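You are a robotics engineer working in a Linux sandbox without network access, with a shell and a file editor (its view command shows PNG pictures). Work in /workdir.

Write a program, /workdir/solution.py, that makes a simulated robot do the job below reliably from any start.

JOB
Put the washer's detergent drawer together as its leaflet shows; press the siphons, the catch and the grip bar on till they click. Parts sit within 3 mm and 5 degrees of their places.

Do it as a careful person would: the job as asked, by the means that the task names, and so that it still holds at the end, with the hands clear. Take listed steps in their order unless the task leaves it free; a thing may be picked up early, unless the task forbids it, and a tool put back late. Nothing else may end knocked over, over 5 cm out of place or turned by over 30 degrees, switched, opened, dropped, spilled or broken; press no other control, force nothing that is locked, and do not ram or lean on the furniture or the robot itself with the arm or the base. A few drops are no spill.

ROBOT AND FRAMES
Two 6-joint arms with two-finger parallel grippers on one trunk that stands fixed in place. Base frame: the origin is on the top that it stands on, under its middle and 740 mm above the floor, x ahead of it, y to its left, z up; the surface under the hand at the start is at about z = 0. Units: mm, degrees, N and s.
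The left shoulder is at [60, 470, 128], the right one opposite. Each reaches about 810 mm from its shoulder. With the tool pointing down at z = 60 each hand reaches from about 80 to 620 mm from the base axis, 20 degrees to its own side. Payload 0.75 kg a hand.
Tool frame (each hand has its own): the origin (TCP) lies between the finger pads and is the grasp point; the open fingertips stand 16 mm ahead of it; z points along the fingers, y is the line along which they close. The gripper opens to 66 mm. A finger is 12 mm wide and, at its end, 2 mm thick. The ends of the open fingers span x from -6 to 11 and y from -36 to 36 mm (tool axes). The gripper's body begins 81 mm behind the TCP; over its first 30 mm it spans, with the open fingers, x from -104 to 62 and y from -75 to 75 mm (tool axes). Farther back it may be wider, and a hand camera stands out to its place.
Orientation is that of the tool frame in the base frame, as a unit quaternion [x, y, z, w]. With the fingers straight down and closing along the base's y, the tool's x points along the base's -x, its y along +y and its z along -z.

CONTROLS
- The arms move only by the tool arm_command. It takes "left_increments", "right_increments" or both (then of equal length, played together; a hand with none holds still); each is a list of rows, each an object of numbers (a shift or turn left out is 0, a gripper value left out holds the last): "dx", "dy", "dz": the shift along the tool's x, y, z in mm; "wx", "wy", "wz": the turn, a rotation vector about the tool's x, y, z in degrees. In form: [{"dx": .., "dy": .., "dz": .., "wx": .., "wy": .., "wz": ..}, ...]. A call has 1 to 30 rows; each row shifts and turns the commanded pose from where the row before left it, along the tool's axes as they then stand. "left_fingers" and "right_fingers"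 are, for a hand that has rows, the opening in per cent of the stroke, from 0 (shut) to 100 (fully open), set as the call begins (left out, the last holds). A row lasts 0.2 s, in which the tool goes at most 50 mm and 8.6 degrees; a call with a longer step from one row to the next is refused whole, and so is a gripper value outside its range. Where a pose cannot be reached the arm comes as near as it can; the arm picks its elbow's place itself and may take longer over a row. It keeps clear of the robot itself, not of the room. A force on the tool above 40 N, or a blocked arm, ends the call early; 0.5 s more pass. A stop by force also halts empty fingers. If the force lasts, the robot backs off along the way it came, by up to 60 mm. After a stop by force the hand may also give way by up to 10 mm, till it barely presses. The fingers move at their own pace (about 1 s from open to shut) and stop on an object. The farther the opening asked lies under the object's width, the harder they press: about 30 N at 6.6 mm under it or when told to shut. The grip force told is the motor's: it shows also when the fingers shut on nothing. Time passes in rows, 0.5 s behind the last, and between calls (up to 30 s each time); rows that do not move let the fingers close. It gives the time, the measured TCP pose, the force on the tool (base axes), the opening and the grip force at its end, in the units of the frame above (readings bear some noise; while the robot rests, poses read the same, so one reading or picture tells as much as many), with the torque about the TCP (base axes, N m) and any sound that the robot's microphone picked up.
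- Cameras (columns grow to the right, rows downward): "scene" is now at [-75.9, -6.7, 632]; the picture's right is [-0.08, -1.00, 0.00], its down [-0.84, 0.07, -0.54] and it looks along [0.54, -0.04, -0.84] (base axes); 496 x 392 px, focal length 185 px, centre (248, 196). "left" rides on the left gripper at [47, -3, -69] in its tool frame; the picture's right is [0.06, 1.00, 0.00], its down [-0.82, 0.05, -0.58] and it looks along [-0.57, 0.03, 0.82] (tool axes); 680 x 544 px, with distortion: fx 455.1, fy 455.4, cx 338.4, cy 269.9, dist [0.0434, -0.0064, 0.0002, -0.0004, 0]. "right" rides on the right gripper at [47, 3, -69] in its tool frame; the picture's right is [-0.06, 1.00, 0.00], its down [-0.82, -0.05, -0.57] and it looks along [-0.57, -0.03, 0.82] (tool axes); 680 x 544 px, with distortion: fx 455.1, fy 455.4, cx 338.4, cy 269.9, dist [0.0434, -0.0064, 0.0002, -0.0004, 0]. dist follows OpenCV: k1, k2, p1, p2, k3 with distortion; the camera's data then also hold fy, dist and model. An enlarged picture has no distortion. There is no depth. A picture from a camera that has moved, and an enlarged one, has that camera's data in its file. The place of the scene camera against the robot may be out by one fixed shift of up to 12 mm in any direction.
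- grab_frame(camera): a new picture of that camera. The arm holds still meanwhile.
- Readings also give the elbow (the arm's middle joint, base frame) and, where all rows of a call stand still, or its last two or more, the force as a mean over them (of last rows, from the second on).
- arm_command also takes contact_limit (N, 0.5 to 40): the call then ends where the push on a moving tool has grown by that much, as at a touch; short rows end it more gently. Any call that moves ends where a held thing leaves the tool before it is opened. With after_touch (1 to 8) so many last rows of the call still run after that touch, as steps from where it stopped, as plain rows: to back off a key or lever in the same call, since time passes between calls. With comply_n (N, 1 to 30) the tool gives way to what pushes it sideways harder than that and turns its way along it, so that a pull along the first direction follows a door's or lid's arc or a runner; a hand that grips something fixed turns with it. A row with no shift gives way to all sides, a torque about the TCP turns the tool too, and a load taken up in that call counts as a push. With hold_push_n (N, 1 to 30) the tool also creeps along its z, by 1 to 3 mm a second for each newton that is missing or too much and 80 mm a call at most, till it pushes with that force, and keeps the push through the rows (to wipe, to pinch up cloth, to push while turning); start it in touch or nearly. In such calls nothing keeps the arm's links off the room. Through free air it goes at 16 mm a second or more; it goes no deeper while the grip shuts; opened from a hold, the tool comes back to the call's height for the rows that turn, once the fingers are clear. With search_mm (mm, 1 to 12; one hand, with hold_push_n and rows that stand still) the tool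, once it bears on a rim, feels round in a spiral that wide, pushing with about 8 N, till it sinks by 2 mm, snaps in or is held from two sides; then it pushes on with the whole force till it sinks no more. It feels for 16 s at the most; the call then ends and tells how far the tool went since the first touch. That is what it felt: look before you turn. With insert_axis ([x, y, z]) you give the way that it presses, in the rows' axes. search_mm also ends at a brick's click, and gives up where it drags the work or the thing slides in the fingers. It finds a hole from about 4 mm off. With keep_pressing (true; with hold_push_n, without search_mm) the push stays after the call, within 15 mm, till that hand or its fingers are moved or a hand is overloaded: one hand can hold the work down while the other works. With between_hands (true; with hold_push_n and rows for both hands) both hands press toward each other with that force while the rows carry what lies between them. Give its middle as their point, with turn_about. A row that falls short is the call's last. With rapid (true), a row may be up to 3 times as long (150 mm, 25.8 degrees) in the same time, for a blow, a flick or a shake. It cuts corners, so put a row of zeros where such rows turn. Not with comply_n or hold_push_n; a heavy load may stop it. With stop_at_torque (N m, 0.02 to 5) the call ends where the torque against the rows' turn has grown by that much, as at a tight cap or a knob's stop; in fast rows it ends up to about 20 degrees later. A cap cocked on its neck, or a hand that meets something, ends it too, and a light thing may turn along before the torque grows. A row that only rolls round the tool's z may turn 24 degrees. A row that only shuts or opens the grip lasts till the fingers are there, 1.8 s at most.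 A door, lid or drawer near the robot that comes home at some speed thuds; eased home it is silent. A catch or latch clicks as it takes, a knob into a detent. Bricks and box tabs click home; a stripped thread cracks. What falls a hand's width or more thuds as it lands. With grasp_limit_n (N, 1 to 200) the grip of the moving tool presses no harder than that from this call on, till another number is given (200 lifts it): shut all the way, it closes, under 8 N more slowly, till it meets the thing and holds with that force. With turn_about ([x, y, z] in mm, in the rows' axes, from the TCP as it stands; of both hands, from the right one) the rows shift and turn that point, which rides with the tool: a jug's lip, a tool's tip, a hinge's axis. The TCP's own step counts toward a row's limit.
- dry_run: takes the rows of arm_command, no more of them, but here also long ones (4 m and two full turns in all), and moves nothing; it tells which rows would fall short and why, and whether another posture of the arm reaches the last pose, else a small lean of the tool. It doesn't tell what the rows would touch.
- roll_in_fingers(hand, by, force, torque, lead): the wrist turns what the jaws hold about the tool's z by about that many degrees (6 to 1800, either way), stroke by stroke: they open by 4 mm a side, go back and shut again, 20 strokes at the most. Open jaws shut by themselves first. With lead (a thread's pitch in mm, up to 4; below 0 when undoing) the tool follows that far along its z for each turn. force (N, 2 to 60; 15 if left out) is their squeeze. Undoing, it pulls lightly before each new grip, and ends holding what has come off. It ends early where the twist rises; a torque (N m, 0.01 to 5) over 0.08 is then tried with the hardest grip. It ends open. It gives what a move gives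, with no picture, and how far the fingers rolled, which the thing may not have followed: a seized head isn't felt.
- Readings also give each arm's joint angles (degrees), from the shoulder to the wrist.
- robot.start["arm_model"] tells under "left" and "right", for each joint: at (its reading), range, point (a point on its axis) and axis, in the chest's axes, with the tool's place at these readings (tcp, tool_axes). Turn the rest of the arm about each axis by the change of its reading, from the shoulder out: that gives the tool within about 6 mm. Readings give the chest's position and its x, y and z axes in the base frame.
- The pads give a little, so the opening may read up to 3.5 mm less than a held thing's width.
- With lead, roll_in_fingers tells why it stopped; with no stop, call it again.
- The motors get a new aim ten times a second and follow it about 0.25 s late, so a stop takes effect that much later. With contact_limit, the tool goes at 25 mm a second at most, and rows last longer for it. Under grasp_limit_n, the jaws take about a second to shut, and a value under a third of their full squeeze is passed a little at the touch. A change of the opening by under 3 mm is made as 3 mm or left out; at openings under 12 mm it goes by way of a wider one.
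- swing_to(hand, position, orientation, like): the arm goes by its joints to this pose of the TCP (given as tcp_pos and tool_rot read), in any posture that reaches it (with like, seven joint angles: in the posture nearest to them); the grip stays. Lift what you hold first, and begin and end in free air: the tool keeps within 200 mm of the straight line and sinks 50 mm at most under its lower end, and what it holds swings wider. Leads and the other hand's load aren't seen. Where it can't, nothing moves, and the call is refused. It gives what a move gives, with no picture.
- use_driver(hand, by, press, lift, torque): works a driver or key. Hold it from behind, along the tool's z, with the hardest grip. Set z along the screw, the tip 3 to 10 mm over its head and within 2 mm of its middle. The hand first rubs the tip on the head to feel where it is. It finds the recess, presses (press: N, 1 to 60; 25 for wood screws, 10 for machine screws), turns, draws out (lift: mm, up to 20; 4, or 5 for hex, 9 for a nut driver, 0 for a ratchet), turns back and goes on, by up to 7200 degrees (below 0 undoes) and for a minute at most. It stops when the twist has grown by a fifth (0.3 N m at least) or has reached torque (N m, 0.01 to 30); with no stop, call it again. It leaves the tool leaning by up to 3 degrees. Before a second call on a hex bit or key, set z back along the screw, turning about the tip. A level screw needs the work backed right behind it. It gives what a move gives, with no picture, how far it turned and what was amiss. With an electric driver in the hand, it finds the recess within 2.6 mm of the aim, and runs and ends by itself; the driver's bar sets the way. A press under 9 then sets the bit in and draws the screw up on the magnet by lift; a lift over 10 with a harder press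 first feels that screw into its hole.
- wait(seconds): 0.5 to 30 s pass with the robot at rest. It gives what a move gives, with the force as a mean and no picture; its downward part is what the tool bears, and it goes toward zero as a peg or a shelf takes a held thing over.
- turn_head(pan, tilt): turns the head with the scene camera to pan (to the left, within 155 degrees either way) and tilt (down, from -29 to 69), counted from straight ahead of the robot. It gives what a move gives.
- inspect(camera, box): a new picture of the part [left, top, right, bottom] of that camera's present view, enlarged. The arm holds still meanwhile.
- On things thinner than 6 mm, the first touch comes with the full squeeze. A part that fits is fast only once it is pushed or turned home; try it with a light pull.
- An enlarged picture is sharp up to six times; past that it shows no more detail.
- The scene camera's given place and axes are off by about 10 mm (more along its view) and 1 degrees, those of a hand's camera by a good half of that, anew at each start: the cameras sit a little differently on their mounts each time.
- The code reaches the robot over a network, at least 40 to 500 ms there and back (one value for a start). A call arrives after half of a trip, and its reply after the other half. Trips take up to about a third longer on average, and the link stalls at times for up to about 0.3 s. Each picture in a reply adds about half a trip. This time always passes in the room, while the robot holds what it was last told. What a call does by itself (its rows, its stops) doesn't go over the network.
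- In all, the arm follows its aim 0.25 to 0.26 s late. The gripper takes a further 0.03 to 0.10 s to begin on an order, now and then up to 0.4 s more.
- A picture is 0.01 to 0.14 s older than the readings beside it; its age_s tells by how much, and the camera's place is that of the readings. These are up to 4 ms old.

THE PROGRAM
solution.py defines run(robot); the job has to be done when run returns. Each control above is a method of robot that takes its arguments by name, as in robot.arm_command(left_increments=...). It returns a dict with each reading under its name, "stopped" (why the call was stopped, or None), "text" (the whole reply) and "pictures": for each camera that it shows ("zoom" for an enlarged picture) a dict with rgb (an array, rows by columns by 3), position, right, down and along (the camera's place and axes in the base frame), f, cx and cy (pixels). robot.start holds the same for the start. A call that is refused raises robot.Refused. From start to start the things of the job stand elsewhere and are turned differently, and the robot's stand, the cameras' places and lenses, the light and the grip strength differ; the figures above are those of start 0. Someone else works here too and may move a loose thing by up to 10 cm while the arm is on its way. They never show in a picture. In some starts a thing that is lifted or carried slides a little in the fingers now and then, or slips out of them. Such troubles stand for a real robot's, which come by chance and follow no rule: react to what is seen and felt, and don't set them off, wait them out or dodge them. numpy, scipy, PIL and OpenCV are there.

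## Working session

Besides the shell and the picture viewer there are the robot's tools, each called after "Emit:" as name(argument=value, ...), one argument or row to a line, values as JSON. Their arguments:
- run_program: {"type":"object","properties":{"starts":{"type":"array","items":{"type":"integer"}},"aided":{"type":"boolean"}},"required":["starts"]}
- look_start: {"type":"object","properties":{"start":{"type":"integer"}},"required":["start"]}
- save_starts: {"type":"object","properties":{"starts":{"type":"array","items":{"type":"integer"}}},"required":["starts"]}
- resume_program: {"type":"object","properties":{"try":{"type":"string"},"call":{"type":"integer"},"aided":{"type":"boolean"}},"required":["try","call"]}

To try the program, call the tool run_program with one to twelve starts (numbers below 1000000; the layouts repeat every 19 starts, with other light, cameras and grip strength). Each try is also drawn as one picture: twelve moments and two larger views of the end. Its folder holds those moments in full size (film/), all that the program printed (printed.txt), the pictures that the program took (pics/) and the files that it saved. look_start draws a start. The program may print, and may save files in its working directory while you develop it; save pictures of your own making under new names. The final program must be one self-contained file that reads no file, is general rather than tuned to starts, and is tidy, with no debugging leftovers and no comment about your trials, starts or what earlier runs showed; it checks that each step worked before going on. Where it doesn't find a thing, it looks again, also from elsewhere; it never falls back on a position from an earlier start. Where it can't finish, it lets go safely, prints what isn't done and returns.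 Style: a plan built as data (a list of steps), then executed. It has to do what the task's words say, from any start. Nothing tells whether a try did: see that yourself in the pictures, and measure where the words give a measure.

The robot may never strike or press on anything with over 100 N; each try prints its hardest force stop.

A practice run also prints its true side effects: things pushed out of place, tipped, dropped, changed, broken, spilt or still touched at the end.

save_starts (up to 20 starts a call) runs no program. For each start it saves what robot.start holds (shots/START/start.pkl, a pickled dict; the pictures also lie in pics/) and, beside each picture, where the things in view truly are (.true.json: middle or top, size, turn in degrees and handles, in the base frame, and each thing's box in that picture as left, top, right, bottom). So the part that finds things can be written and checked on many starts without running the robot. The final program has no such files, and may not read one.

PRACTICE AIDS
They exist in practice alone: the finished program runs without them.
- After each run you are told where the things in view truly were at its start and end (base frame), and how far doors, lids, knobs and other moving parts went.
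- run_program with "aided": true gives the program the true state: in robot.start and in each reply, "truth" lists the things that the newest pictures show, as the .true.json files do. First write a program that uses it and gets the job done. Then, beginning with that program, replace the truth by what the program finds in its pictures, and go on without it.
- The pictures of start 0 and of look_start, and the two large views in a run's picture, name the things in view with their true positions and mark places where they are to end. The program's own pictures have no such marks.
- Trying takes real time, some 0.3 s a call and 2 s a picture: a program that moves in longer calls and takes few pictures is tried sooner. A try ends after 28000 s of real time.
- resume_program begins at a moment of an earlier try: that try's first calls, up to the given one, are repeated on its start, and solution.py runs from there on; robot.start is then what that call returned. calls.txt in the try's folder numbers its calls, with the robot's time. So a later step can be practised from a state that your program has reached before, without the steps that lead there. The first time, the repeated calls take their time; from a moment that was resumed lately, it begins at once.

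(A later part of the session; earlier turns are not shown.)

```bash
cd /workdir; cat dev/f_parts.py dev/g_bench.py | head -c 29500
```

```text
# ---------------------------------------------------------------- the parts and how to find them

@dataclass(eq=False)
class Part(Thing):
    """A part to be fitted. `ups` are the directions in it that can point up while it rests, `stands` those
    with which it may be set down, `turns` the turns about its z that leave it alike, and `grasps` the
    ways to hold it: the tool's pose in it, the width held and a penalty."""
    ups: list = field(default_factory=list)
    stands: list = field(default_factory=list)
    turns: tuple = (0, 180)
    grasps: list = field(default_factory=list)
    sightings: list = field(default_factory=list)
    score: float = 0.0
    on_body: np.ndarray = None

    def lose(self):
        self.pose, self.score, self.sightings = None, 0.0, []


def pinches(point, closing, width, leans, aheads=(6,), penalty=0.0, unleaned=-UP):
    """Grasps round a point that lies `ahead` of the TCP, the fingers leaning about the closing axis."""
    grasps = []
    for lean, flip, ahead in itertools.product(leans, SIGNS, aheads):
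        along = rot(closing * lean) @ unleaned
        axes = np.stack([np.cross(closing * flip, along), closing * flip, along], 1)
        grasps.append((frame(point - axes @ [TIP[0], 0, ahead], axes), width, penalty + 0.25 * (ahead - aheads[0])))
    return grasps


def leaning(angle):
    return rot_y(angle) @ UP


def make_parts():
    gentle, steep = range(-40, 41, 10), range(-60, 61, 10)
    parts = [Part("long divider", long_divider_shape(), "grey", ups=[UP, X, -X], turns=(0,),
                  grasps=pinches([0, 0, 38], X, 3, gentle))]
    for name, colour in (("liquid flap", "yellow"), ("short divider", "grey")):
        parts.append(Part(name, plate_shape(), colour, ups=[UP, Y],
                          grasps=pinches([0, 0, 52], Y, 3, steep) + pinches([0, 0, 56], X, 24, steep, (10,), 4)))
    for use, colour, length in (("softener", "blue", 80), ("bleach", "green", 60)):
        parts.append(Part(use + " cup", cup_shape(length), colour, ups=[UP, X, -UP], stands=[UP, X],
                          grasps=pinches([0, length / 2 - 1.5, 51], Y, 3, steep)))
        parts.append(Part(use + " siphon", siphon_shape(), colour, ups=[leaning(80), leaning(110), UP, -UP],
                          stands=[leaning(80)], turns=tuple(range(0, 360, 15)),
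                          grasps=pinches([0, 0, 45], Y, 16, range(0, 101, 10), (7, 10, 13))
                          + pinches([0, 0, 22], Y, 17, range(70, 181, 22), (9,), 1)))
    parts.append(Part("release catch", catch_shape(), "orange", ups=[X, Y, UP, -UP], stands=[X, Y, UP],
                      grasps=pinches([0, 0, 18.6], Y, 32, range(0, 101, 10), (8, 11, 14, 17))
                      + pinches([0, 0, 18.6], X, 18, range(0, 101, 10), (8, 11), 0.5)
                      + pinches([0, 0, 16], Y, 32, range(120, 181, 15), (10, 13), 1)
                      + pinches([0, 0, 6], Y, 23, range(90, 181, 15), (11, 14), 1)
                      + pinches([0, 0, 12], UP, 24, range(0, 151, 30), (11, 14, 17), 1.5, X)))
    pegs = [grasp for side in SIGNS for grasp in pinches([30 * side, 0, 70.5], X, 6, range(-90, 91, 15), (13,), 3)]
    parts.append(Part("front panel", panel_shape(), "white", ups=[UP, -Y, unit(Y - 0.19 * UP)],
                      stands=[UP, -Y], turns=(0,), grasps=pinches([0, 0, 60], Y, 14, gentle, (10, 12)) + pegs))
    parts.append(Part("grip bar", bar_shape(), "brown", ups=[UP], stands=[UP],
                      grasps=pinches([0, 0, 9.5], Y, 16, gentle, (10, 12))))
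    return {part.name: part for part in parts}


def ground_height(points):
    x, y = points[..., 0], points[..., 1]
    on_board = (x > BOARD_X[0]) & (x < BOARD_X[1]) & (y > BOARD_Y[0]) & (y < BOARD_Y[1])
    on_mat = (np.abs(x) < 85) & (y > -150) & (y < 175)
    return np.where(on_mat, MAT_TOP, np.where(on_board, BOARD_TOP, 0.0))


def resting(shape, up, yaw, spot):
    """The pose of a shape that rests with that direction up and its middle over a spot."""
    tip = unit(np.cross(up, UP)) if abs(up[2]) < 0.99 else X
    axes = rot_z(yaw) @ rot(tip * angle_between(up, UP))
    point = np.r_[spot[:2], 0] - axes @ shape.middle
    point[2] = ground_height(np.asarray(spot)) - (shape.corners @ axes[2]).min()
    return frame(point, axes)


def colour_masks(view, part, known):
    """Where the picture shows the part's colour, and where it can't tell whether the part is there."""
    blind = view.robot_mask() | view.off_table
    for thing in known:
        if thing is not part and thing.colour in (part.colour, "any"):
            blind |= cv2.dilate(view.silhouette(thing.shape, thing.pose), np.ones((7, 7)))
    mask = (view.tint(part.colour) > 0.5).astype(np.uint8) & (1 - blind)
    return cv2.morphologyEx(mask, cv2.MORPH_OPEN, np.ones((3, 3))), blind


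def overlap(view, part, mask, blind):
    """How well the part's silhouette agrees with the patch of its colour, from 0 to 1."""
    own = view.silhouette(part.shape, part.pose)
    whole = own.sum() + 1.0
    around = cv2.dilate(own, np.ones((2 + int(np.sqrt(whole) / 2),) * 2))
    return (own & mask).sum() / max(((own | around & mask) & (1 - blind)).sum(), 0.6 * whole)


def explained(view, part, known):
    """The share of the edges seen inside the part's silhouette that its model accounts for."""
    inner = cv2.erode(view.silhouette(part.shape, part.pose) & (1 - view.robot_mask()), np.ones((7, 7)))
    drawn = np.zeros_like(inner)
    pixels = view.project(apply(part.pose, view.samples(part, known, 2, 4000)[:, 0]))[0].round().astype(int)
    drawn[np.clip(pixels[:, 1], 0, view.size[1] - 1), np.clip(pixels[:, 0], 0, view.size[0] - 1)] = 1
    seen, slack = view.contrast * inner, 0.02 * inner.sum() + 1
    return ((seen * cv2.dilate(drawn, np.ones((5, 5)))).sum() + slack) / (seen.sum() + slack)


def guesses(view, part, mask, blind):
    """Resting poses whose silhouettes match a patch of the part's colour, the best first."""
    found, stride = [], 6 if part.shape.radius > 70 else 10
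    _, _, stats, centres = cv2.connectedComponentsWithStats(mask)
    for (left, top, width, height, area), centre in zip(stats[1:], centres[1:]):
        spot = view.ground(centre, 25)
        size = view.f * part.shape.radius / norm(spot - view.middle)
        if area < 0.12 * size ** 2 or not all(low < value < high for value, (low, high) in zip(spot, WORK_AREA)):
            continue
        scale, half = 30 / size, 42
        corner = np.array([left, top]) - 1.7 * size
        cut = (int((width + 3.4 * size) * scale), int((height + 3.4 * size) * scale))
        shrink = np.c_[np.eye(2) * scale, (0.5 - corner) * scale - 0.5]
        seen, clear = (cv2.warpAffine(layer.astype(np.float32), shrink, cut) for layer in (mask, 1 - blind))
        for rank, up in enumerate(part.ups):
            for yaw in range(0, 180 if abs(up[2]) > 0.99 and len(part.turns) > 1 else 360, stride):
                level = apply(resting(part.shape, up, yaw, spot), part.shape.middle)[2]
                pose = resting(part.shape, up, yaw, view.ground(centre, level))
                own = view.silhouette(part.shape, pose, scale, centre - half / scale, (2 * half, 2 * half))
                band = cv2.dilate(own, np.ones((11, 11))) - own
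                both, shown, beside = (cv2.matchTemplate(layer, template.astype(np.float32), cv2.TM_CCORR)
                                       for layer, template in ((seen, own), (clear, own), (seen, band)))
                score = both / (np.maximum(shown, 0.7 * own.sum()) + beside + 1)
                cell = np.unravel_index(score.argmax(), score.shape)
                pixel = corner + (np.array(cell[::-1]) + half) / scale
                found.append((score[cell], rank, resting(part.shape, up, yaw, view.ground(pixel, level))))
    return sorted(found, key=lambda guess: 0.02 * guess[1] - guess[0])


def alike(part, first, second, shift, turn):
    """Whether two poses of a part differ by no more than that, its symmetry allowed for."""
    near = norm(apply(first, part.shape.middle) - apply(second, part.shape.middle)) <= shift
    return near and norm(rotvec(inv(first) @ nearest_twin(part, second, first))) <= turn


def nearest_twin(part, pose, like):
    """Of the poses in which the part looks the same as in this one, the one nearest to another."""
    if len(part.turns) > 2:
        spin = np.cross(like[:3, 2], pose[:3, 2])
        return frame(pose[:3, 3], rot(unit(spin) * angle_between(like[:3, 2], pose[:3, 2])) @ like[:3, :3])
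    twins = [pose @ frame(axes=rot_z(turn)) for turn in part.turns]
    return max(twins, key=lambda twin: np.trace(twin[:3, :3].T @ like[:3, :3]))


def refine(views, part, known, covariance, reach=5.0):
    """Fits a part to pictures from up to `reach` mm off. The last picture's camera is the one trusted."""
    priors = {part: (part.pose, covariance), **{view: (view.pose, ARM_SCATTER) for view in views[:-1]}}
    reach = np.clip(reach * views[-1].f / norm(part.middle - views[-1].middle), 6, 20)
    result = fit([(view, part) for view in views], priors, known, (reach, 0.7 * reach, 0.5 * reach, 5, 4, 3, 2.5))
    for view in views[:-1]:
        view.pose = priors[view][0]
    return result


def judge(views, part, known, masks):
    """Fits a loose part to pictures, from where it is taken to be, and tells how well they bear it out."""
    edges = refine(views, part, known, doubt((8, 8, 3), (5, 5, 12))).score(part)
    cover = np.mean([overlap(view, part, *masks[view]) for view in views])
    return 0.4 * edges + 0.4 * cover + 0.2 * np.mean([explained(view, part, known) for view in views])


def search(views, part, known, expected=False):
    """Looks for a loose part in the last of these pictures, and where it is expected, and checks each
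    find against all of them. Returns the best score and pose."""
    masks = {view: colour_masks(view, part, known) for view in views}
    before, best, tried = part.pose, (0.0, None), []
    for likeness, rank, pose in [(1, 0, before)] * expected + guesses(views[-1], part, *masks[views[-1]]):
        if len(tried) == 10 or likeness < max(0.45, 0.8 * best[0]):
            break
        if expected and best[0] > 0.64 and not alike(part, pose, before, 40, 180):
            continue
        if not any(alike(part, pose, other, 6, 22) for other in tried):
            tried.append(pose)
            part.pose = pose
            score = judge(views, part, known, masks) - 0.005 * rank
            best = max(best, (score, part.pose), key=lambda entry: entry[0])
    part.pose = before
    return best


# ---------------------------------------------------------------- the bench: what is where, and free ways

# Survey views of the left hand (the right one's are mirrored): target, distance, azimuth, elevation.
BODY_VIEWS = (((-20, 20, 40), 380, -45, 55), ((-20, 20, 40), 330, 0, 60), ((-20, 20, 40), 330, -90, 50),
              ((-20, 60, 40), 300, 30, 70))
AREA_VIEWS = (((50, 330, 10), 400, 55, 60), ((50, 330, 10), 440, 0, 65), ((50, 330, 10), 420, -60, 62),
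              ((-170, 100, 10), 400, -70, 70))
SPARE_VIEWS = (((-150, 320, 10), 380, -30, 70), ((150, 400, 10), 380, 10, 60), ((-200, 0, 10), 380, -100, 70),
               ((0, 480, 10), 380, 30, 70), ((110, 100, 10), 330, -20, 60), ((0, 0, 30), 300, -60, 72))


def gaze(target, distance, azimuth, elevation):
    """The pose of a hand's camera that looks at a target with the hand above it."""
    along, right = rot_z(azimuth) @ rot_y(elevation) @ X, rot_z(azimuth) @ Y
    return frame(target - distance * along, np.stack([right, np.cross(along, right), along], 1))


def clearance(points, radii, things, room=40.0):
    """How far these spheres stay from the things, if that is less than `room`."""
    low, high = (points - radii[:, None]).min(0), (points + radii[:, None]).max(0)
    for thing in things:
        corners = apply(thing.pose, thing.shape.bounds.corners)
        if (corners.min(0) - high).max() < room and (low - corners.max(0)).max() < room:
            local = apply(inv(thing.pose), points)
            near = np.maximum(thing.shape.low - local, local - thing.shape.high).max(1) - radii < room
            if near.any():
                room = min(room, (thing.shape.distance(local[near]) - radii[near]).min())
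    return room


def intersect(part, pose, other):
    """Whether a part in this pose would take up much the same space as another."""
    return np.mean(other.shape.bounds.distance(apply(inv(other.pose) @ pose, part.shape.skin(10))) < 0) > 0.25


def insight(view, thing, others):
    """What a picture tells about a thing's pose, as the inverse of a covariance."""
    found = view.samples(thing, others, 12, 300)
    if len(found) < 4:
        return np.zeros((6, 6))
    _, normals, shown = view.normals(thing.pose, found)
    points = apply(thing.pose, found[:, 0])
    gradient = view.gradient(points, normals)[0] * shown[:, None]
    rows = np.c_[gradient, np.radians(np.cross(points - thing.middle, gradient))]
    return rows.T @ rows


def vagueness(part, information):
    """How unsure a part's pose stays with this information, in square millimetres."""
    weights = np.r_[1, 1, 1, [np.radians(part.shape.radius) ** 2] * 3]
    return np.diag(np.linalg.inv(information + np.eye(6))) @ weights


class NoWay(Setback):
    """An arm can't get where it should, and hasn't moved."""


class Bench:
    """The two arms and the things round them. The world frame is the board's."""

    def __init__(self, robot):
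        self.robot = robot
        self.arms = left, right = [Arm(robot, hand) for hand in SIDES]
        left.mate, right.mate = right, left
        self.parts = make_parts()
        self.board = Thing("board", board_shape(), pose=np.eye(4))
        self.body = Part("drawer body", body_shape(), "white", frame([0, 0, MAT_TOP]), ups=[UP], turns=(0,))
        self.leaflet = Thing("leaflet", Shape([box((-3, 40), (-235, 260), (0, 315))]), "any",
                             frame([162, 0, 0], rot_y(30)))
        self.table = Thing("table", Shape([box(3000, 3000, (-100, 0))]), pose=np.eye(4))
        self.pole = Thing("camera pole", Shape(rods=[rod(45, (0, 700))]))
        self.chance = np.random.default_rng(0)

    @property
    def things(self):
        return [thing for thing in (self.board, self.body, self.leaflet, *self.parts.values()) if thing.pose is not None]

    def find(self, name):
        return self.parts.get(name, self.body)

    def place_fitted(self):
        """Takes the fitted parts along with the drawer body."""
        for part in self.parts.values():
            if part.on_body is not None:
                part.pose = self.body.pose @ part.on_body

    def nearest_arm(self, point):
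        return min(self.arms, key=lambda arm: norm(apply(arm.stand, shoulder(arm.hand)) - point))

    # ---- free ways

    def spheres(self, arm, joints):
        points, radii = arm.cloud(joints, arm.gap)
        if arm.load:
            skin = apply(arm.tool(joints) @ arm.grip, arm.load.shape.skin(10))
            return np.r_[skin, points], np.r_[[2] * len(skin), radii]
        return points, radii

    def room(self, arm, joints):
        """How far the arm and its load would stay from all things."""
        others = [thing for thing in self.things if thing is not arm.load] + [self.table, self.pole]
        return clearance(*self.spheres(arm, joints), others)

    def apart(self, arm, joints, mate_joints=None):
        """How far the arm and its load would stay from the other arm."""
        clouds = self.spheres(arm, joints), self.spheres(arm.mate, arm.mate.joints if mate_joints is None else mate_joints)
        (own, own_radii), (other, other_radii) = ([np.r_[part[:-20:8], part[-20:]] for part in cloud] for cloud in clouds)
        return (cdist(own, other) - own_radii[:, None] - other_radii).min() - 20

    def route(self, arm, goal):
        """Waypoints to these joint angles that keep clear of things and of the other arm, or None."""
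        def margin(joints):
            return min(self.room(arm, joints), self.apart(arm, joints))

        def clear(start, end):
            poses = arm.tool(start), arm.tool(end)
            length = norm(poses[0][:3, 3] - poses[1][:3, 3]) + 2.5 * norm(end - start)
            for share in sorted(np.linspace(0, 1, 2 + int(length / 25)), key=lambda share: abs(share - 0.5)):
                joints = start + share * (end - start)
                need = min(28, *(room - 1 + 0.6 * norm(joints - place) for place, room in ends))
                if margin(joints) < need:
                    return False
            return True

        start, lift = arm.joints, np.array([0, -1, 0, 0, 0, 0])
        ends = [(place, margin(place)) for place in (start, goal)]
        if ends[1][1] < 2:
            return None
        ways = [[]] + [way for height in (8, 16, 28) for way in (
            [goal + height * lift], [start + height * lift], [start + height * lift, goal + height * lift])]
        ways += [[start + 12 * lift, arm.home, goal + 12 * lift]]
        ways += [[start + 8 * lift, (start + goal) / 2 + 15 * lift + self.chance.normal(0, 18, 6), goal + 8 * lift]
                 for _ in range(25)]
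        for way in ways:
            way = [np.clip(joints, JOINT_LOW, JOINT_HIGH) for joints in way]
            if all(clear(*leg) for leg in zip([start] + way, way + [goal])):
                return way + [goal]
        return None

    def move(self, arm, goal):
        way = self.route(arm, goal)
        if way is None and not arm.mate.load and norm(arm.mate.joints - arm.mate.home) > 10:
            self.move(arm.mate, arm.mate.home)
            way = self.route(arm, goal)
        if way is None:
            raise NoWay(f"no free way for the {arm.hand} arm")
        for joints in way:
            arm.travel(joints)

    # ---- looking

    def view(self, arm, joints, picture=None):
        """The view of that arm's camera; without a picture it only tells what would be in sight."""
        camera = arm.tool(joints) @ arm.mount
        screens = [Screen(apply(inv(arm.mount), piece), 3) for piece in hand_pieces(arm.gap)[:4]]
        screens += [Screen(apply(inv(camera), piece), 2.5) for piece in arm.mate.hulls()]
        return View(picture or arm.lens, camera, screens, arm.balance)

    def photograph(self, arm, points=None):
        """A picture of all that the camera sees, or enlarged on these points, and the joints it was taken at."""
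        size = np.array(arm.lens["rgb"].shape[1::-1])
        low, high = np.zeros(2), size
        if points is not None:
            pixels = View(arm.lens, arm.tool() @ arm.mount, [], arm.balance).project(points)[0]
            half = size / 2 * np.clip((np.ptp(pixels, axis=0) / size).max() + 0.08, 0.3, 1)
            middle = np.clip((pixels.min(0) + pixels.max(0)) / 2, half, size - half)
            low, high = middle - half, middle + half
        picture = self.robot.inspect(camera=arm.hand, box=[int(side) for side in (*low, *high)])["pictures"]["zoom"]
        return picture, arm.joints_at(camera_pose(picture) @ inv(arm.told_mount))

    def fix(self, arm, picture, joints):
        """Places a picture by the board and the drawer body in it, and lets the arm learn from that."""
        view, landmarks = self.view(arm, joints, picture), [self.board, self.body]
        expected, covariance = view.pose, 2 * arm.camera_doubt(joints)
        best, tries = (0.0, expected), [0] if len(arm.fixes) > 2 else [0, -14, 14, -28, 28]
        for distance in tries:
            view.pose = shifted(expected, expected[:3, 2] * distance)
            score = place_camera(view, landmarks, self.things, covariance).score(view)
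            best = max(best, (score, view.pose), key=lambda entry: entry[0])
            if score > 0.82:
                break
        score, view.pose = best
        if score > (0.55 if len(arm.fixes) > 2 else 0.72):
            result = fit([(view, thing) for thing in landmarks], {view: (view.pose, doubt(20, 5))}, self.things, (4, 3))
            arm.learn(joints, view.pose, result.covariance[view])
        view.pose = best[1] if score > 0.55 else expected
        note("fix", view, landmarks, score=score, off=twist_between(expected, best[1]))
        return view

    def look(self, arm):
        return self.fix(arm, *self.photograph(arm))

    def take_post(self, arm, target, distance, azimuth, elevation):
        """Takes the camera to one of the survey's views; tells whether it could."""
        side = -SIDES[arm.hand]
        for flatter, closer in itertools.product((0, 8, 16), (0, 30, -30, 60)):
            camera = gaze(np.multiply(target, [1, side, 1]), distance - closer, side * azimuth, elevation - flatter)
            joints = arm.solve(camera @ inv(arm.mount))
            if joints is not None and self.room(arm, joints) >= 30:
                self.move(arm, joints)
                return True
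        return False

    def viewpoints(self, arm, target, distances, elevations, mate_ends=()):
        """The joint angles from which the arm's camera can look at a spot, keeping clear of the other arm
        at these angles of its joints."""
        found = []
        for distance, azimuth, elevation in itertools.product(distances, range(0, 360, 20), elevations):
            joints = arm.solve(gaze(target, distance, azimuth, elevation) @ inv(arm.mount))
            if joints is not None and self.room(arm, joints) > 25:
                if all(self.apart(arm, joints, place) > 15 for place in mate_ends):
                    found.append(joints)
        return found

    def insights(self, arm, posts, part):
        """What the camera would tell about the part's pose from each of these places."""
        views = [self.view(arm, joints) for joints in posts]
        for view in views:
            view.screens = view.screens if arm.mate.load else view.screens[:4]
        return [insight(view, part, self.things) for view in views]

    def take_best(self, arm, posts, costs):
        """Goes to the cheapest of these places to which there is a free way."""
        costs = [cost * (1 + norm(joints - arm.joints) / 600) for joints, cost in zip(posts, costs)]
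        for index in np.argsort(costs)[:8]:
            with suppress(NoWay):
                return self.move(arm, posts[index])
        raise NoWay(f"the {arm.hand} camera can't get a good view")

    # ---- finding things

    def get_bearings(self):
        """Takes the arms aside and finds roughly where the board is with the scene camera."""
        for arm in self.arms:
            arm.resume()
            arm.travel(np.where(np.arange(6) == 0, arm.joints, arm.home))
            arm.travel(arm.home)
        picture = self.robot.grab_frame(camera="scene")["pictures"]["scene"]
        view, told, landmarks, found = View(picture, None, [], np.ones(3)), camera_pose(picture), [self.board, self.body], []
        for place in itertools.product((300, 370, 440), (-80, 0, 80)):
            view.pose = shifted(told, -np.r_[place, 0])
            score = place_camera(view, landmarks, landmarks, doubt(35, 1.5)).score(view)
            found.append((score, view.project(self.body.middle)[0]))
        view.pose = told
        stand = frame(self.body.middle - view.ground(max(found, key=lambda entry: entry[0])[1], self.body.middle[2]))
        for arm in self.arms:
            arm.stand = stand
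        self.pole.pose = stand

    def calibrate(self, arm):
        """Measures the camera's mount, its colour cast and the arm's errors on views of the drawer body."""
        shots = [self.photograph(arm) for post in BODY_VIEWS if self.take_post(arm, *post)]
        mount, score = find_mount([picture for picture, _ in shots], arm.told_mount, arm.gap)
        arm.mount = mount if score > 0.6 else arm.told_mount
        for picture, joints in shots:
            self.whiten(arm, self.view(arm, joints, picture))
            self.whiten(arm, self.fix(arm, picture, joints))
        if len(arm.fixes) < 3:
            raise Setback(f"the {arm.hand} camera doesn't find the drawer body")

    def whiten(self, arm, view):
        """Sets the camera's white balance by the drawer body."""
        shown = view.silhouette(self.body.shape, self.body.pose) & (1 - view.robot_mask())
        pixels = view.smooth[shown > 0] / view.balance
        pixels = pixels[pixels[:, 2] > np.median(pixels[:, 2])]
        arm.balance = 175 / np.percentile(pixels, 40, axis=0)

    def scan(self, view, parts):
        """Looks for loose parts in a picture, and keeps for each the best find so far."""
        for part in parts:
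            score, pose = search([view], part, self.things)
            rivals = [other for other in self.parts.values() if other is not part and other.pose is not None
                      and pose is not None and intersect(part, pose, other)]
            if score > max(part.score, 0.58, *(other.score for other in rivals)):
                part.pose, part.score, part.sightings = pose, score, [view]
                for other in rivals:
                    other.lose()
        note("scan", view, [p for p in parts if p.pose is not None])
        view.forget()

    def survey(self):
        self.get_bearings()
        for name, (x, y) in RACKS.items():
            self.parts[name].pose, self.parts[name].score = frame([x, y, BOARD_TOP], rot_z(90 if y else 0)), 0.7
        loose = [part for part in self.parts.values() if part.name not in RACKS]
        for arm in self.arms:
            self.calibrate(arm)
            for post in AREA_VIEWS:
                if self.take_post(arm, *post):
                    self.scan(self.look(arm), loose)
            self.move(arm, arm.home)

    def hunt(self, part, near):
        """Goes through the survey's views and further ones, those next to a spot first, till the part is found."""
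        posts = [(arm, post) for arm in self.arms for post in AREA_VIEWS + SPARE_VIEWS]
        posts.sort(key=lambda entry: norm(np.multiply(entry[1][0], [1, -SIDES[entry[0].hand], 1]) - near))
        for arm, post in posts:
            if part.score < 0.68 and self.take_post(arm, *post):
                self.scan(self.look(arm), [part])
        if part.pose is None:
            raise Setback(f"the {part.name} is nowhere to be seen")

    def locate(self, part):
        """Looks at a loose part from close by till two views agree on its pose."""
        views, near = [], np.zeros(3)
        for _ in range(7):
            if part.pose is None:
                self.hunt(part, near)
            near, arm = part.middle, self.nearest_arm(part.middle)
            distance = max(190, 2.4 * part.shape.radius)
            posts = self.viewpoints(arm, part.middle, (distance, distance + 70), (42, 56, 70))
            known = sum(insight(view, part, self.things) for view in views)
            self.take_best(arm, posts, [vagueness(part, known + more) for more in self.insights(arm, posts, part)])
            views.append(self.look(arm))
            score, pose = search(views, part, self.things, True)
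            if score < 0.62 and len(views) > 1:
                views = views[-1:]
                score, pose = search(views, part, self.things, True)
            if pose is not None:
                moved, part.pose = twist_between(part.pose, pose, part.middle), pose
                note("locate", views[-1], [part], score=score, moved=moved, at=part.middle, tilt=angle_between(pose[:3, 2], UP))
            if score < 0.58:
                views = []
                part.lose()
                continue
            part.pose, part.score, part.sightings = pose, score, views
            if len(views) > 1 and score > 0.66 or len(views) > 2:
                return
        raise Setback(f"the {part.name} can't be made out")
```

```bash
cd /workdir; cat dev/h_grasp.py dev/i_hands.py dev/j_plan.py
```

```text
# ---------------------------------------------------------------- choosing grasps

STANDOFF, LIFT, RISE, REGRASP_COST = 60.0, 45.0, 28.0, 5.0
SPOTS = [(x, side * y) for x in (-130, -60, 10, 80) for y in (210, 280, 350) for side in SIGNS]
SPOTS += [(-240, y) for y in range(-200, 201, 100)] + [(-130, 0)]


@dataclass
class Access:
    """How an arm takes or leaves a part: the part's pose, the tool's pose in it and the fingers' opening."""
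    arm: Arm
    pose: np.ndarray
    grasp: np.ndarray
    width: float
    opening: float = 0.0
    tightness: float = np.inf

    @property
    def tool(self):
        return self.pose @ self.grasp


def backed(tool, distance):
    return tool @ frame([0, 0, -distance])


def hand_room(tool, gap, things):
    points, radii = hand_cloud(round(gap))
    return clearance(apply(tool, points), radii, things, 10.0)


def strain(arm, tools, rise):
    """How awkward each of these tool poses is for the arm; infinite if it can't come, stay and go."""
    joints, able = arm.reach(tools, 20)
    above, able_above = arm.reach(shifted(tools, rise * UP), 10)
    able &= able_above & arm.reach(backed(tools, STANDOFF), 10)[1]
    elbow = 0.5 * (joints[..., 2] + above[..., 2])
    cost = (2 * (1 + tools[..., 2, 2]) + 2.5 * ramp(elbow, 70, 35) + ramp(joints[..., 4], 35, 14)
            + ramp(abs(joints[..., 5]), 130, 170) + ramp(abs(joints[..., 3]), 60, 120))
    return np.where(able & (tools[..., 2, 2] < -0.45), cost, np.inf)


class Planner:
    """Finds a grasp that takes a part to its seat, or the first of a few with stops to regrasp between."""

    def __init__(self, bench, part):
        self.bench, self.part = bench, part
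        self.others = [thing for thing in bench.things if thing is not part] + [bench.table, bench.pole]
        self.grasps = [(grasp, width, penalty) for grasp, width, penalty in part.grasps
                       if hand_room(grasp, width + 1.5, [Thing("", part.shape, pose=np.eye(4))]) > -1]
        self.twins = np.array([frame(axes=rot_z(turn)) for turn in part.turns])
        self.poses, self.costs, self.checked = [], [], {}

    def add(self, pose, rise=LIFT):
        """Adds a pose of the part, with a hopeful cost for each arm, grasp and twin of the pose."""
        tools = pose @ self.twins @ np.array([grasp for grasp, _, _ in self.grasps])[:, None]
        corners = np.array([np.concatenate(hand_pieces(width + 9)) for _, width, _ in self.grasps])
        lowest = (tools[..., 2, :3] @ corners.transpose(0, 2, 1)).min(-1) + tools[..., 2, 3]
        penalty = np.array([[penalty] for _, _, penalty in self.grasps])
        penalty = np.where(lowest > apply(pose, self.part.shape.corners)[:, 2].min() - 2, penalty, np.inf)
        self.poses.append(pose)
        self.costs.append(np.concatenate([strain(arm, tools, rise) + penalty for arm in self.bench.arms]))

    def access(self, index, hold, twin):
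        """The access with the widest opening that has room; its tightness is infinite if none has."""
        grasp, width, _ = self.grasps[hold % len(self.grasps)]
        way = Access(self.bench.arms[hold // len(self.grasps)], self.poses[index] @ self.twins[twin], grasp, width)
        things = self.others + [Thing("", self.part.shape, pose=way.pose)]
        for wider in (22, 14, 9):
            way.opening = min(max(width + wider, 13), STROKE)
            rooms = list(itertools.takewhile(lambda room: room > min(2, wider / 10), (
                hand_room(backed(way.tool, back), way.opening, things) for back in (0, 12, 30))))
            if len(rooms) == 3:
                spare = min(hand_room(backed(way.tool, STANDOFF), STROKE, things),
                            hand_room(shifted(way.tool, 20 * UP), width, self.others))
                if spare > 3:
                    way.tightness = (22 - wider) / 10 + 1.5 * ramp(min(rooms), 4, 1) + 2 * ramp(spare, 10, 3)
                break
        return way

    def stops(self):
        """Poses in which the part could be set down, on free and level spots."""
        part, reach = self.part, self.part.shape.radius + 15
        disc = np.concatenate([ring(share * reach, 6.5, spacing=6)[0] for share in (0.1, 0.4, 0.7, 1)])
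        spots = []
        for spot in np.array(SPOTS, float):
            ground = ground_height(0.7 * disc + np.r_[spot, 0])
            if np.ptp(ground) == 0 and clearance(disc + np.r_[spot, ground[0]], 0 * ground, self.others) > 4:
                spots.append(spot)
        spots.sort(key=lambda spot: norm(spot - self.poses[0][:2, 3]) + norm(spot - self.poses[1][:2, 3]))
        spots = spots[:3] + sorted(spots[3:], key=lambda spot: abs(spot[1]))[:1]
        return [resting(part.shape, up, yaw, spot) for spot in spots for up in part.stands
                for yaw in range(0, 180 if up[2] > 0.99 and len(part.turns) > 1 else 360, 30)]

    def cheapest(self):
        """The cheapest chain of (pose, hold, twin) from the first pose to the second, as far as is known."""
        costs = np.array([cost.min(1) for cost in self.costs])
        ahead = [costs[1]]
        for _ in range(2 * (len(costs) > 2)):
            ahead.append((costs + (costs + ahead[-1]).min(1, keepdims=True)).min(0) + REGRASP_COST)
        totals = [(costs[0] + later).min() for later in ahead]
        level, index, chain = int(np.argmin(totals)), 0, []
        for level in range(level, -1, -1):
            hold = int((costs[index] + ahead[level]).argmin())
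            after = int((costs[:, hold] + (costs + ahead[level - 1]).min(1)).argmin()) if level else 1
            chain += [(place, hold, int(self.costs[place][hold].argmin())) for place in (index, after)]
            index = after
        return min(totals), chain

    def plan(self, seat, rise):
        """Returns the access to take the part by, the one to leave it by, and whether that is at its seat."""
        self.add(self.part.pose)
        self.add(seat, rise)
        while True:
            total, chain = self.cheapest()
            unchecked = [link for link in chain if link not in self.checked]
            if total > 2 * REGRASP_COST and len(self.poses) == 2 and (stops := self.stops()):
                for stop in stops:
                    self.add(stop)
            elif total == np.inf:
                raise Setback(f"no grasp takes the {self.part.name} to its place")
            elif unchecked:
                index, hold, twin = link = unchecked[0]
                self.checked[link] = self.access(*link)
                self.costs[index][hold, twin] += self.checked[link].tightness
            else:
                return self.checked[chain[0]], self.checked[chain[1]], chain[1][0] == 1


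# ---------------------------------------------------------------- taking and leaving parts

FINGERTIPS = np.array([TIP + 8 * X, TIP - 8 * X])


def take(bench, part, way):
    """Checks the part's pose once more from just above it, grips it and lifts it."""
    arm, part.pose = way.arm, way.pose
    bench.move(arm, arm.solve(backed(way.tool, STANDOFF), 0))
    view = bench.look(arm)
    result = refine(part.sightings + [view], part, bench.things, doubt(2.5, 2), 4)
    note("pregrasp", view, [part], score=result.score(view), n=result.counts.get((view, part)), moved=twist_between(way.pose, part.pose, part.middle))
    if result.counts.get((view, part), 0) > 15 and result.score(view) < 0.4:
        part.pose = way.pose
        raise Setback(f"the {part.name} isn't where it was")
    way.pose = part.pose
    arm.set_gap(way.opening)
    for back, across, down in ((22, 1.5, 4), (0, 1.2, 1.5)):
        arm.glide(backed(way.tool, back))
        arm.settle(backed(way.tool, back), FINGERTIPS, across, down)
    miss = twist_between(np.eye(4), inv(way.tool) @ arm.tool())
    arm.set_gap(0, 8)
    note("gripped", gap=arm.gap, width=way.width, miss=miss, after=twist_between(np.eye(4), inv(way.tool) @ arm.tool()))
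    part.sightings = []
    if not max(0.8, way.width - 4) < arm.gap < way.width + 2.5:
        let_go(arm, way.opening)
        raise Setback(f"the fingers didn't close on the {part.name} as they should")
    arm.load, arm.grip = part, inv(way.grasp @ nudged(np.eye(4), miss * [1, 0, 1, 0, 1, 0]))
    arm.glide(shifted(arm.tool(), LIFT * UP), 7)
    note("lifted", gap=arm.gap)


def let_go(arm, opening):
    """Opens the fingers and draws them back the way they point."""
    arm.load = None
    arm.set_gap(opening)
    arm.glide(backed(arm.tool(), 25), 5, 0)
    arm.glide(backed(arm.tool(), STANDOFF - 25))
    arm.set_gap(STROKE, 4)


def grip_doubt(arm, shift, turn):
    """The covariance of a held part's pose, from the doubts along and about the tool's axes."""
    tool = arm.tool()
    lever = np.radians(np.cross(tool[:3, :3].T, arm.load.middle - tool[:3, 3])).T
    rates = np.block([[tool[:3, :3], lever], [np.zeros((3, 3)), tool[:3, :3]]])
    return rates @ doubt(shift, turn) @ rates.T


def track(bench, arm, views, shift, turn):
    """Measures the pose of what the arm holds, which may be off by so much along and about the tool's axes."""
    part, tool, view = arm.load, arm.tool(), views[-1]
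    expected, covariance = part.pose, grip_doubt(arm, shift, turn)
    steps = int(turn[1] * np.radians(part.shape.radius) / 0.6)
    motions = [nudged(np.eye(4), np.r_[0, 0, 0, angle * tool[:3, 1]], apply(tool, [TIP[0], 0, 8]))
               for angle in np.linspace(-2.5, 2.5, 2 * steps + 1) * turn[1] * (steps > 0)]
    reach = 2.5 * max(shift) * view.f / norm(part.middle - view.middle) + 4
    starts = [pan(view, part.middle, pixels) @ motion @ expected
              for motion, pixels in sweep(view, [part], bench.things, motions, reach)]
    results = []
    for part.pose in [expected] + starts:
        result = fit([(view, part) for view in views], {part: (expected, covariance)}, bench.things, (10, 8, 6, 4, 3, 2.5))
        results.append((result.score(part), part.pose))
    score, part.pose = max(results, key=lambda entry: entry[0])
    note("track", view, [part, bench.body], score=score, moved=twist_between(expected, part.pose, part.middle))
    arm.grip = inv(tool) @ part.pose
    return score


def set_down(bench, way):
    """Puts the held part down on a free spot, to take it again in another way."""
    arm, part = way.arm, way.arm.load
    bench.move(arm, arm.solve(shifted(way.tool, LIFT * UP), 0))
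    picture, joints = bench.photograph(arm)
    track(bench, arm, [bench.view(arm, joints, picture)], (2.5, 1, 2.5), (1, 5, 1))
    goal = nearest_twin(part, way.pose, part.pose) @ inv(arm.grip)
    arm.glide(shifted(goal, 8 * UP))
    arm.glide(goal, 2, 0)
    let_go(arm, way.opening)


# ---------------------------------------------------------------- fitting a part into its seat

class Fitting:
    """Steers the part that an arm holds into its seat, while the other hand's camera watches."""

    def __init__(self, bench, step, way):
        self.bench, self.step, self.way = bench, step, way
        self.arm, self.part, self.host = way.arm, bench.parts[step.part], bench.find(step.host)
        corners = self.part.shape.bounds.corners
        self.feet = corners[corners[:, 2] == corners[:, 2].min()]
        self.view, self.force = None, 0.0

    @property
    def seat(self):
        return nearest_twin(self.part, self.host.pose @ frame(self.step.seat), self.part.pose)

    @property
    def miss(self):
        """From each of the part's lower corners to its place."""
        return apply(self.seat, self.feet) - apply(self.part.pose, self.feet)

    @property
    def height(self):
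        return -self.miss[:, 2].min()

    def goal(self, height):
        return shifted(self.seat, height * UP) @ inv(self.arm.grip)

    def sight(self, arm, earlier=None, slide=2.0):
        """An enlarged picture of the part and its seat, placed by the drawer body, which may have slid so far.
        With an earlier view from the same place the camera's pose is known well."""
        bench, body, corners, seat = self.bench, self.bench.body, self.part.shape.bounds.corners, self.seat
        around = seat[:3, 3] + block((-45, 45), (-45, 45), (45,))
        picture, joints = bench.photograph(arm, np.r_[apply(self.part.pose, corners), apply(seat, corners), around])
        view, own = bench.view(arm, joints, picture), arm.camera_doubt(joints)
        if earlier is not None:
            view.pose, own = earlier.pose @ inv(earlier.told) @ view.told, doubt(0.15, 0.03)
        priors = {view: (view.pose, own), body: (body.pose, doubt((slide, slide, 0.01), (0.01, 0.01, slide / 3)))}
        place_camera(view, [body], bench.things, 2 * own + doubt((3, 3, 0), (0, 0, 0.6)))
        score = fit([(view, body)], priors, bench.things, (4, 3, 2.5)).score(view)
        bench.place_fitted()
        note("sight", score=score, off=twist_between(priors[view][0], view.pose, self.part.middle), body=twist_between(priors[body][0], body.pose, self.part.middle)[[0, 1, 5]])
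        if score < 0.55:
            note("badsight", view, [body])
            raise Setback("the drawer body isn't where it was")
        return view

    def see(self):
        self.view = self.sight(self.arm.mate, self.view)
        score = track(self.bench, self.arm, [self.view], (1, 0.6, 1), (0.4, 1.5, 0.4))
        note("  at", miss=self.miss[[0, 3]].ravel(), pressed=self.arm.tool()[2, 3] - self.arm.tool(self.arm.aim - self.arm.lag)[2, 3], force=self.force)

    def lookouts(self):
        """Places for the watching camera, with how well each adds a second view and how well it serves alone."""
        bench, arm, part = self.bench, self.arm, self.part
        now, distance = (arm.joints, part.pose), max(200, 2.2 * part.shape.radius)
        seated = arm.reach(self.goal(0), 0)[0], self.seat
        posts = bench.viewpoints(arm.mate, (part.middle + apply(self.seat, part.shape.middle)) / 2,
                                 (distance, distance + 60), (24, 36, 50), (now[0], seated[0]))
        if not posts:
            raise Setback(f"no view of the {part.name} in the hand")
        told = []
        for arm.joints, part.pose in (seated, now):
            told.append(bench.insights(arm.mate, posts, part))
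        alone = [0.3 * vagueness(part, low) + vagueness(part, high) for low, high in zip(*told)]
        return posts, [vagueness(part, told[1][np.argmin(alone)] + high) for high in told[1]], alone

    def measure(self):
        """Measures the held part and its host from two sides."""
        bench, arm, part, host, views = self.bench, self.arm, self.part, self.host, []
        (posts, *rankings), host_doubt = self.lookouts(), doubt(0.7, 0.5)
        for costs, slide in zip(rankings, (2, 0.01)):
            before = part.pose
            bench.take_best(arm.mate, posts, costs)
            self.view = self.sight(arm.mate, slide=slide)
            for view in views:
                view.pose = part.pose @ inv(before) @ view.pose
            views.append(self.view)
            score = track(bench, arm, views, (2.5, 2, 2.5), (1.5, 5, 1.5))
            if host is not bench.body:
                was = host.pose
                result = fit([(self.view, host)], {host: (host.pose, host_doubt)}, bench.things, (8, 6, 4, 3, 2.5))
                host.on_body, host_doubt = inv(bench.body.pose) @ host.pose, result.covariance[host]
                note("host", self.view, [host], score=result.score(host), moved=twist_between(was, host.pose, self.seat[:3, 3]))
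        if score < 0.4:
            raise Setback(f"the {part.name} isn't seen in the hand")

    def feel(self, drop, sway, lever=0.0):
        """Goes down so far, swaying, and corrects what the part is off to the sides and tilted. A part that
        has turned in the fingers is tilted back further by `lever`, to bear on its high end."""
        arm, middle = self.arm, apply(self.part.pose, self.feet).mean(0)
        twist = twist_between(self.part.pose, shifted(self.seat, -self.miss[:, 2].mean() * UP), middle)
        closing = arm.tool()[:3, 1]
        tilt = 0.7 * twist[3:] * [1, 1, 0] + lever * (twist[3:] @ closing) * closing
        aside = nudged(np.eye(4), np.clip(0.7 * twist, -2, 2) * [1, 1, 0, 0, 0, 1], middle)
        onward = nudged(np.eye(4), np.r_[0, 0, -drop, np.clip(tilt, -2.5, 2.5)], middle)
        reply = arm.wiggle(aside, onward, apply(arm.grip, self.feet), sway)
        self.force = reply[arm.hand + "_wrist_force"][2]
        return reply

    def pass_lip(self, lip):
        """Feels the part past an edge that lies so high over its seat; tells whether it went in."""
        stalls = 0
        while self.height > lip - 2.5:
            before, askew = self.height, np.ptp(self.miss[:, 2])
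            if stalls > 3 or askew > 13:
                return False
            if before > lip + 8:
                self.feel(before - lip - 3, swaying(0.8, 6 + int(before - lip) // 3))
            elif before < lip + 2 and askew > 3:
                self.feel(np.clip(4 - askew / 2, 0, 2), swaying(2.2 + 0.3 * stalls, 26, (1, 1.5)), lever=0.9)
            else:
                self.feel(1.2 if stalls else 3.5, swaying(1.6 + 0.4 * stalls, 26))
            self.see()
            stalls = stalls + 1 if self.height > before - 0.8 and self.height < lip + 2 else 0
        return True

    def insert(self):
        """Gets the part past all the edges on the way to its seat."""
        arm, top = self.arm, self.step.lips[0]
        self.bench.move(arm, arm.solve(shifted(self.way.tool, (top + RISE) * UP), 0))
        arm.glide(self.goal(top + 16))
        self.measure()
        for _ in range(4):
            arm.glide(self.goal(top + 12), 3)
            arm.glide(self.goal(top + 3.5), 2)
            self.see()
            if all(self.pass_lip(lip) for lip in self.step.lips):
                return
            note("retry")
            arm.glide(shifted(arm.tool(), (top + 16 + self.miss[:, 2].max()) * UP), 4, 0)
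            self.see()
        raise Setback(f"the {self.part.name} doesn't go in")

    def lower(self):
        """Takes the part down to its seat between the guides that it has entered."""
        for _ in range(4):
            lowest = -self.miss[:, 2].mean()
            if lowest < 1 or lowest < 3 and self.force > 9:
                return
            self.feel(lowest + 1, swaying(0.8, 6 + int(lowest / 3)))
            self.see()

    def check(self):
        """Looks at the part with both cameras once it is let go; returns how far it is off, in mm and degrees."""
        bench, part = self.bench, self.part
        self.view = self.sight(self.arm.mate, self.view)
        views = [self.sight(self.arm, slide=0.01), self.view]
        part.on_body = None
        result = refine(views, part, bench.things, doubt(2, 2), 3)
        off = twist_between(self.seat, part.pose, part.middle)
        note("check", views[0], [part, bench.body], score=result.score(part), off=off)
        note("check", views[1], [part, bench.body])
        part.on_body = inv(bench.body.pose) @ part.pose
        return off


# ---------------------------------------------------------------- the plan

@dataclass(frozen=True)
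class Step:
    """A part, what it goes on, its seat there, the heights over that seat of the edges that it has to
    get past, and whether it is pressed on till it clicks."""
    part: str
    host: str
    seat: tuple
    lips: tuple
    clicks: bool = False


PLAN = [
    Step("long divider", "drawer body", (5, 0, 4), (48, 44)),
    Step("liquid flap", "drawer body", (-29.7, 45, 4), (48, 44)),
    Step("short divider", "drawer body", (-29.7, -45, 4), (48, 44)),
    Step("softener cup", "drawer body", (34.8, 68, 4), (48, 12)),
    Step("bleach cup", "drawer body", (34.8, -12, 4), (48, 12)),
    Step("softener siphon", "softener cup", (0, 0, 6), (32,), clicks=True),
    Step("bleach siphon", "bleach cup", (0, 0, 6), (32,), clicks=True),
    Step("release catch", "drawer body", (35, -85, 36), (12,), clicks=True),
    Step("front panel", "drawer body", (0, 144.5, 0), (52, 50)),
    Step("grip bar", "front panel", (0, 0, 66), (8,), clicks=True),
]


def fetch(bench, step):
    """Gets the step's part into a hand, held so that it can be fitted; returns how it is to be left."""
    part = bench.parts[step.part]
    for _ in range(4):
        bench.locate(part)
        seat = bench.find(step.host).pose @ frame(step.seat)
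        way, leave, final = Planner(bench, part).plan(seat, step.lips[0] + RISE)
        note("plan", part=part.name, hand=way.arm.hand, final=final, leans=[angle_between(w.tool[:3, 2], -UP) for w in (way, leave)], width=way.width, joints=leave.arm.solve(leave.tool, 0))
        take(bench, part, way)
        if final:
            return leave
        set_down(bench, leave)
    raise Setback(f"the {part.name} can't be taken the right way")
```

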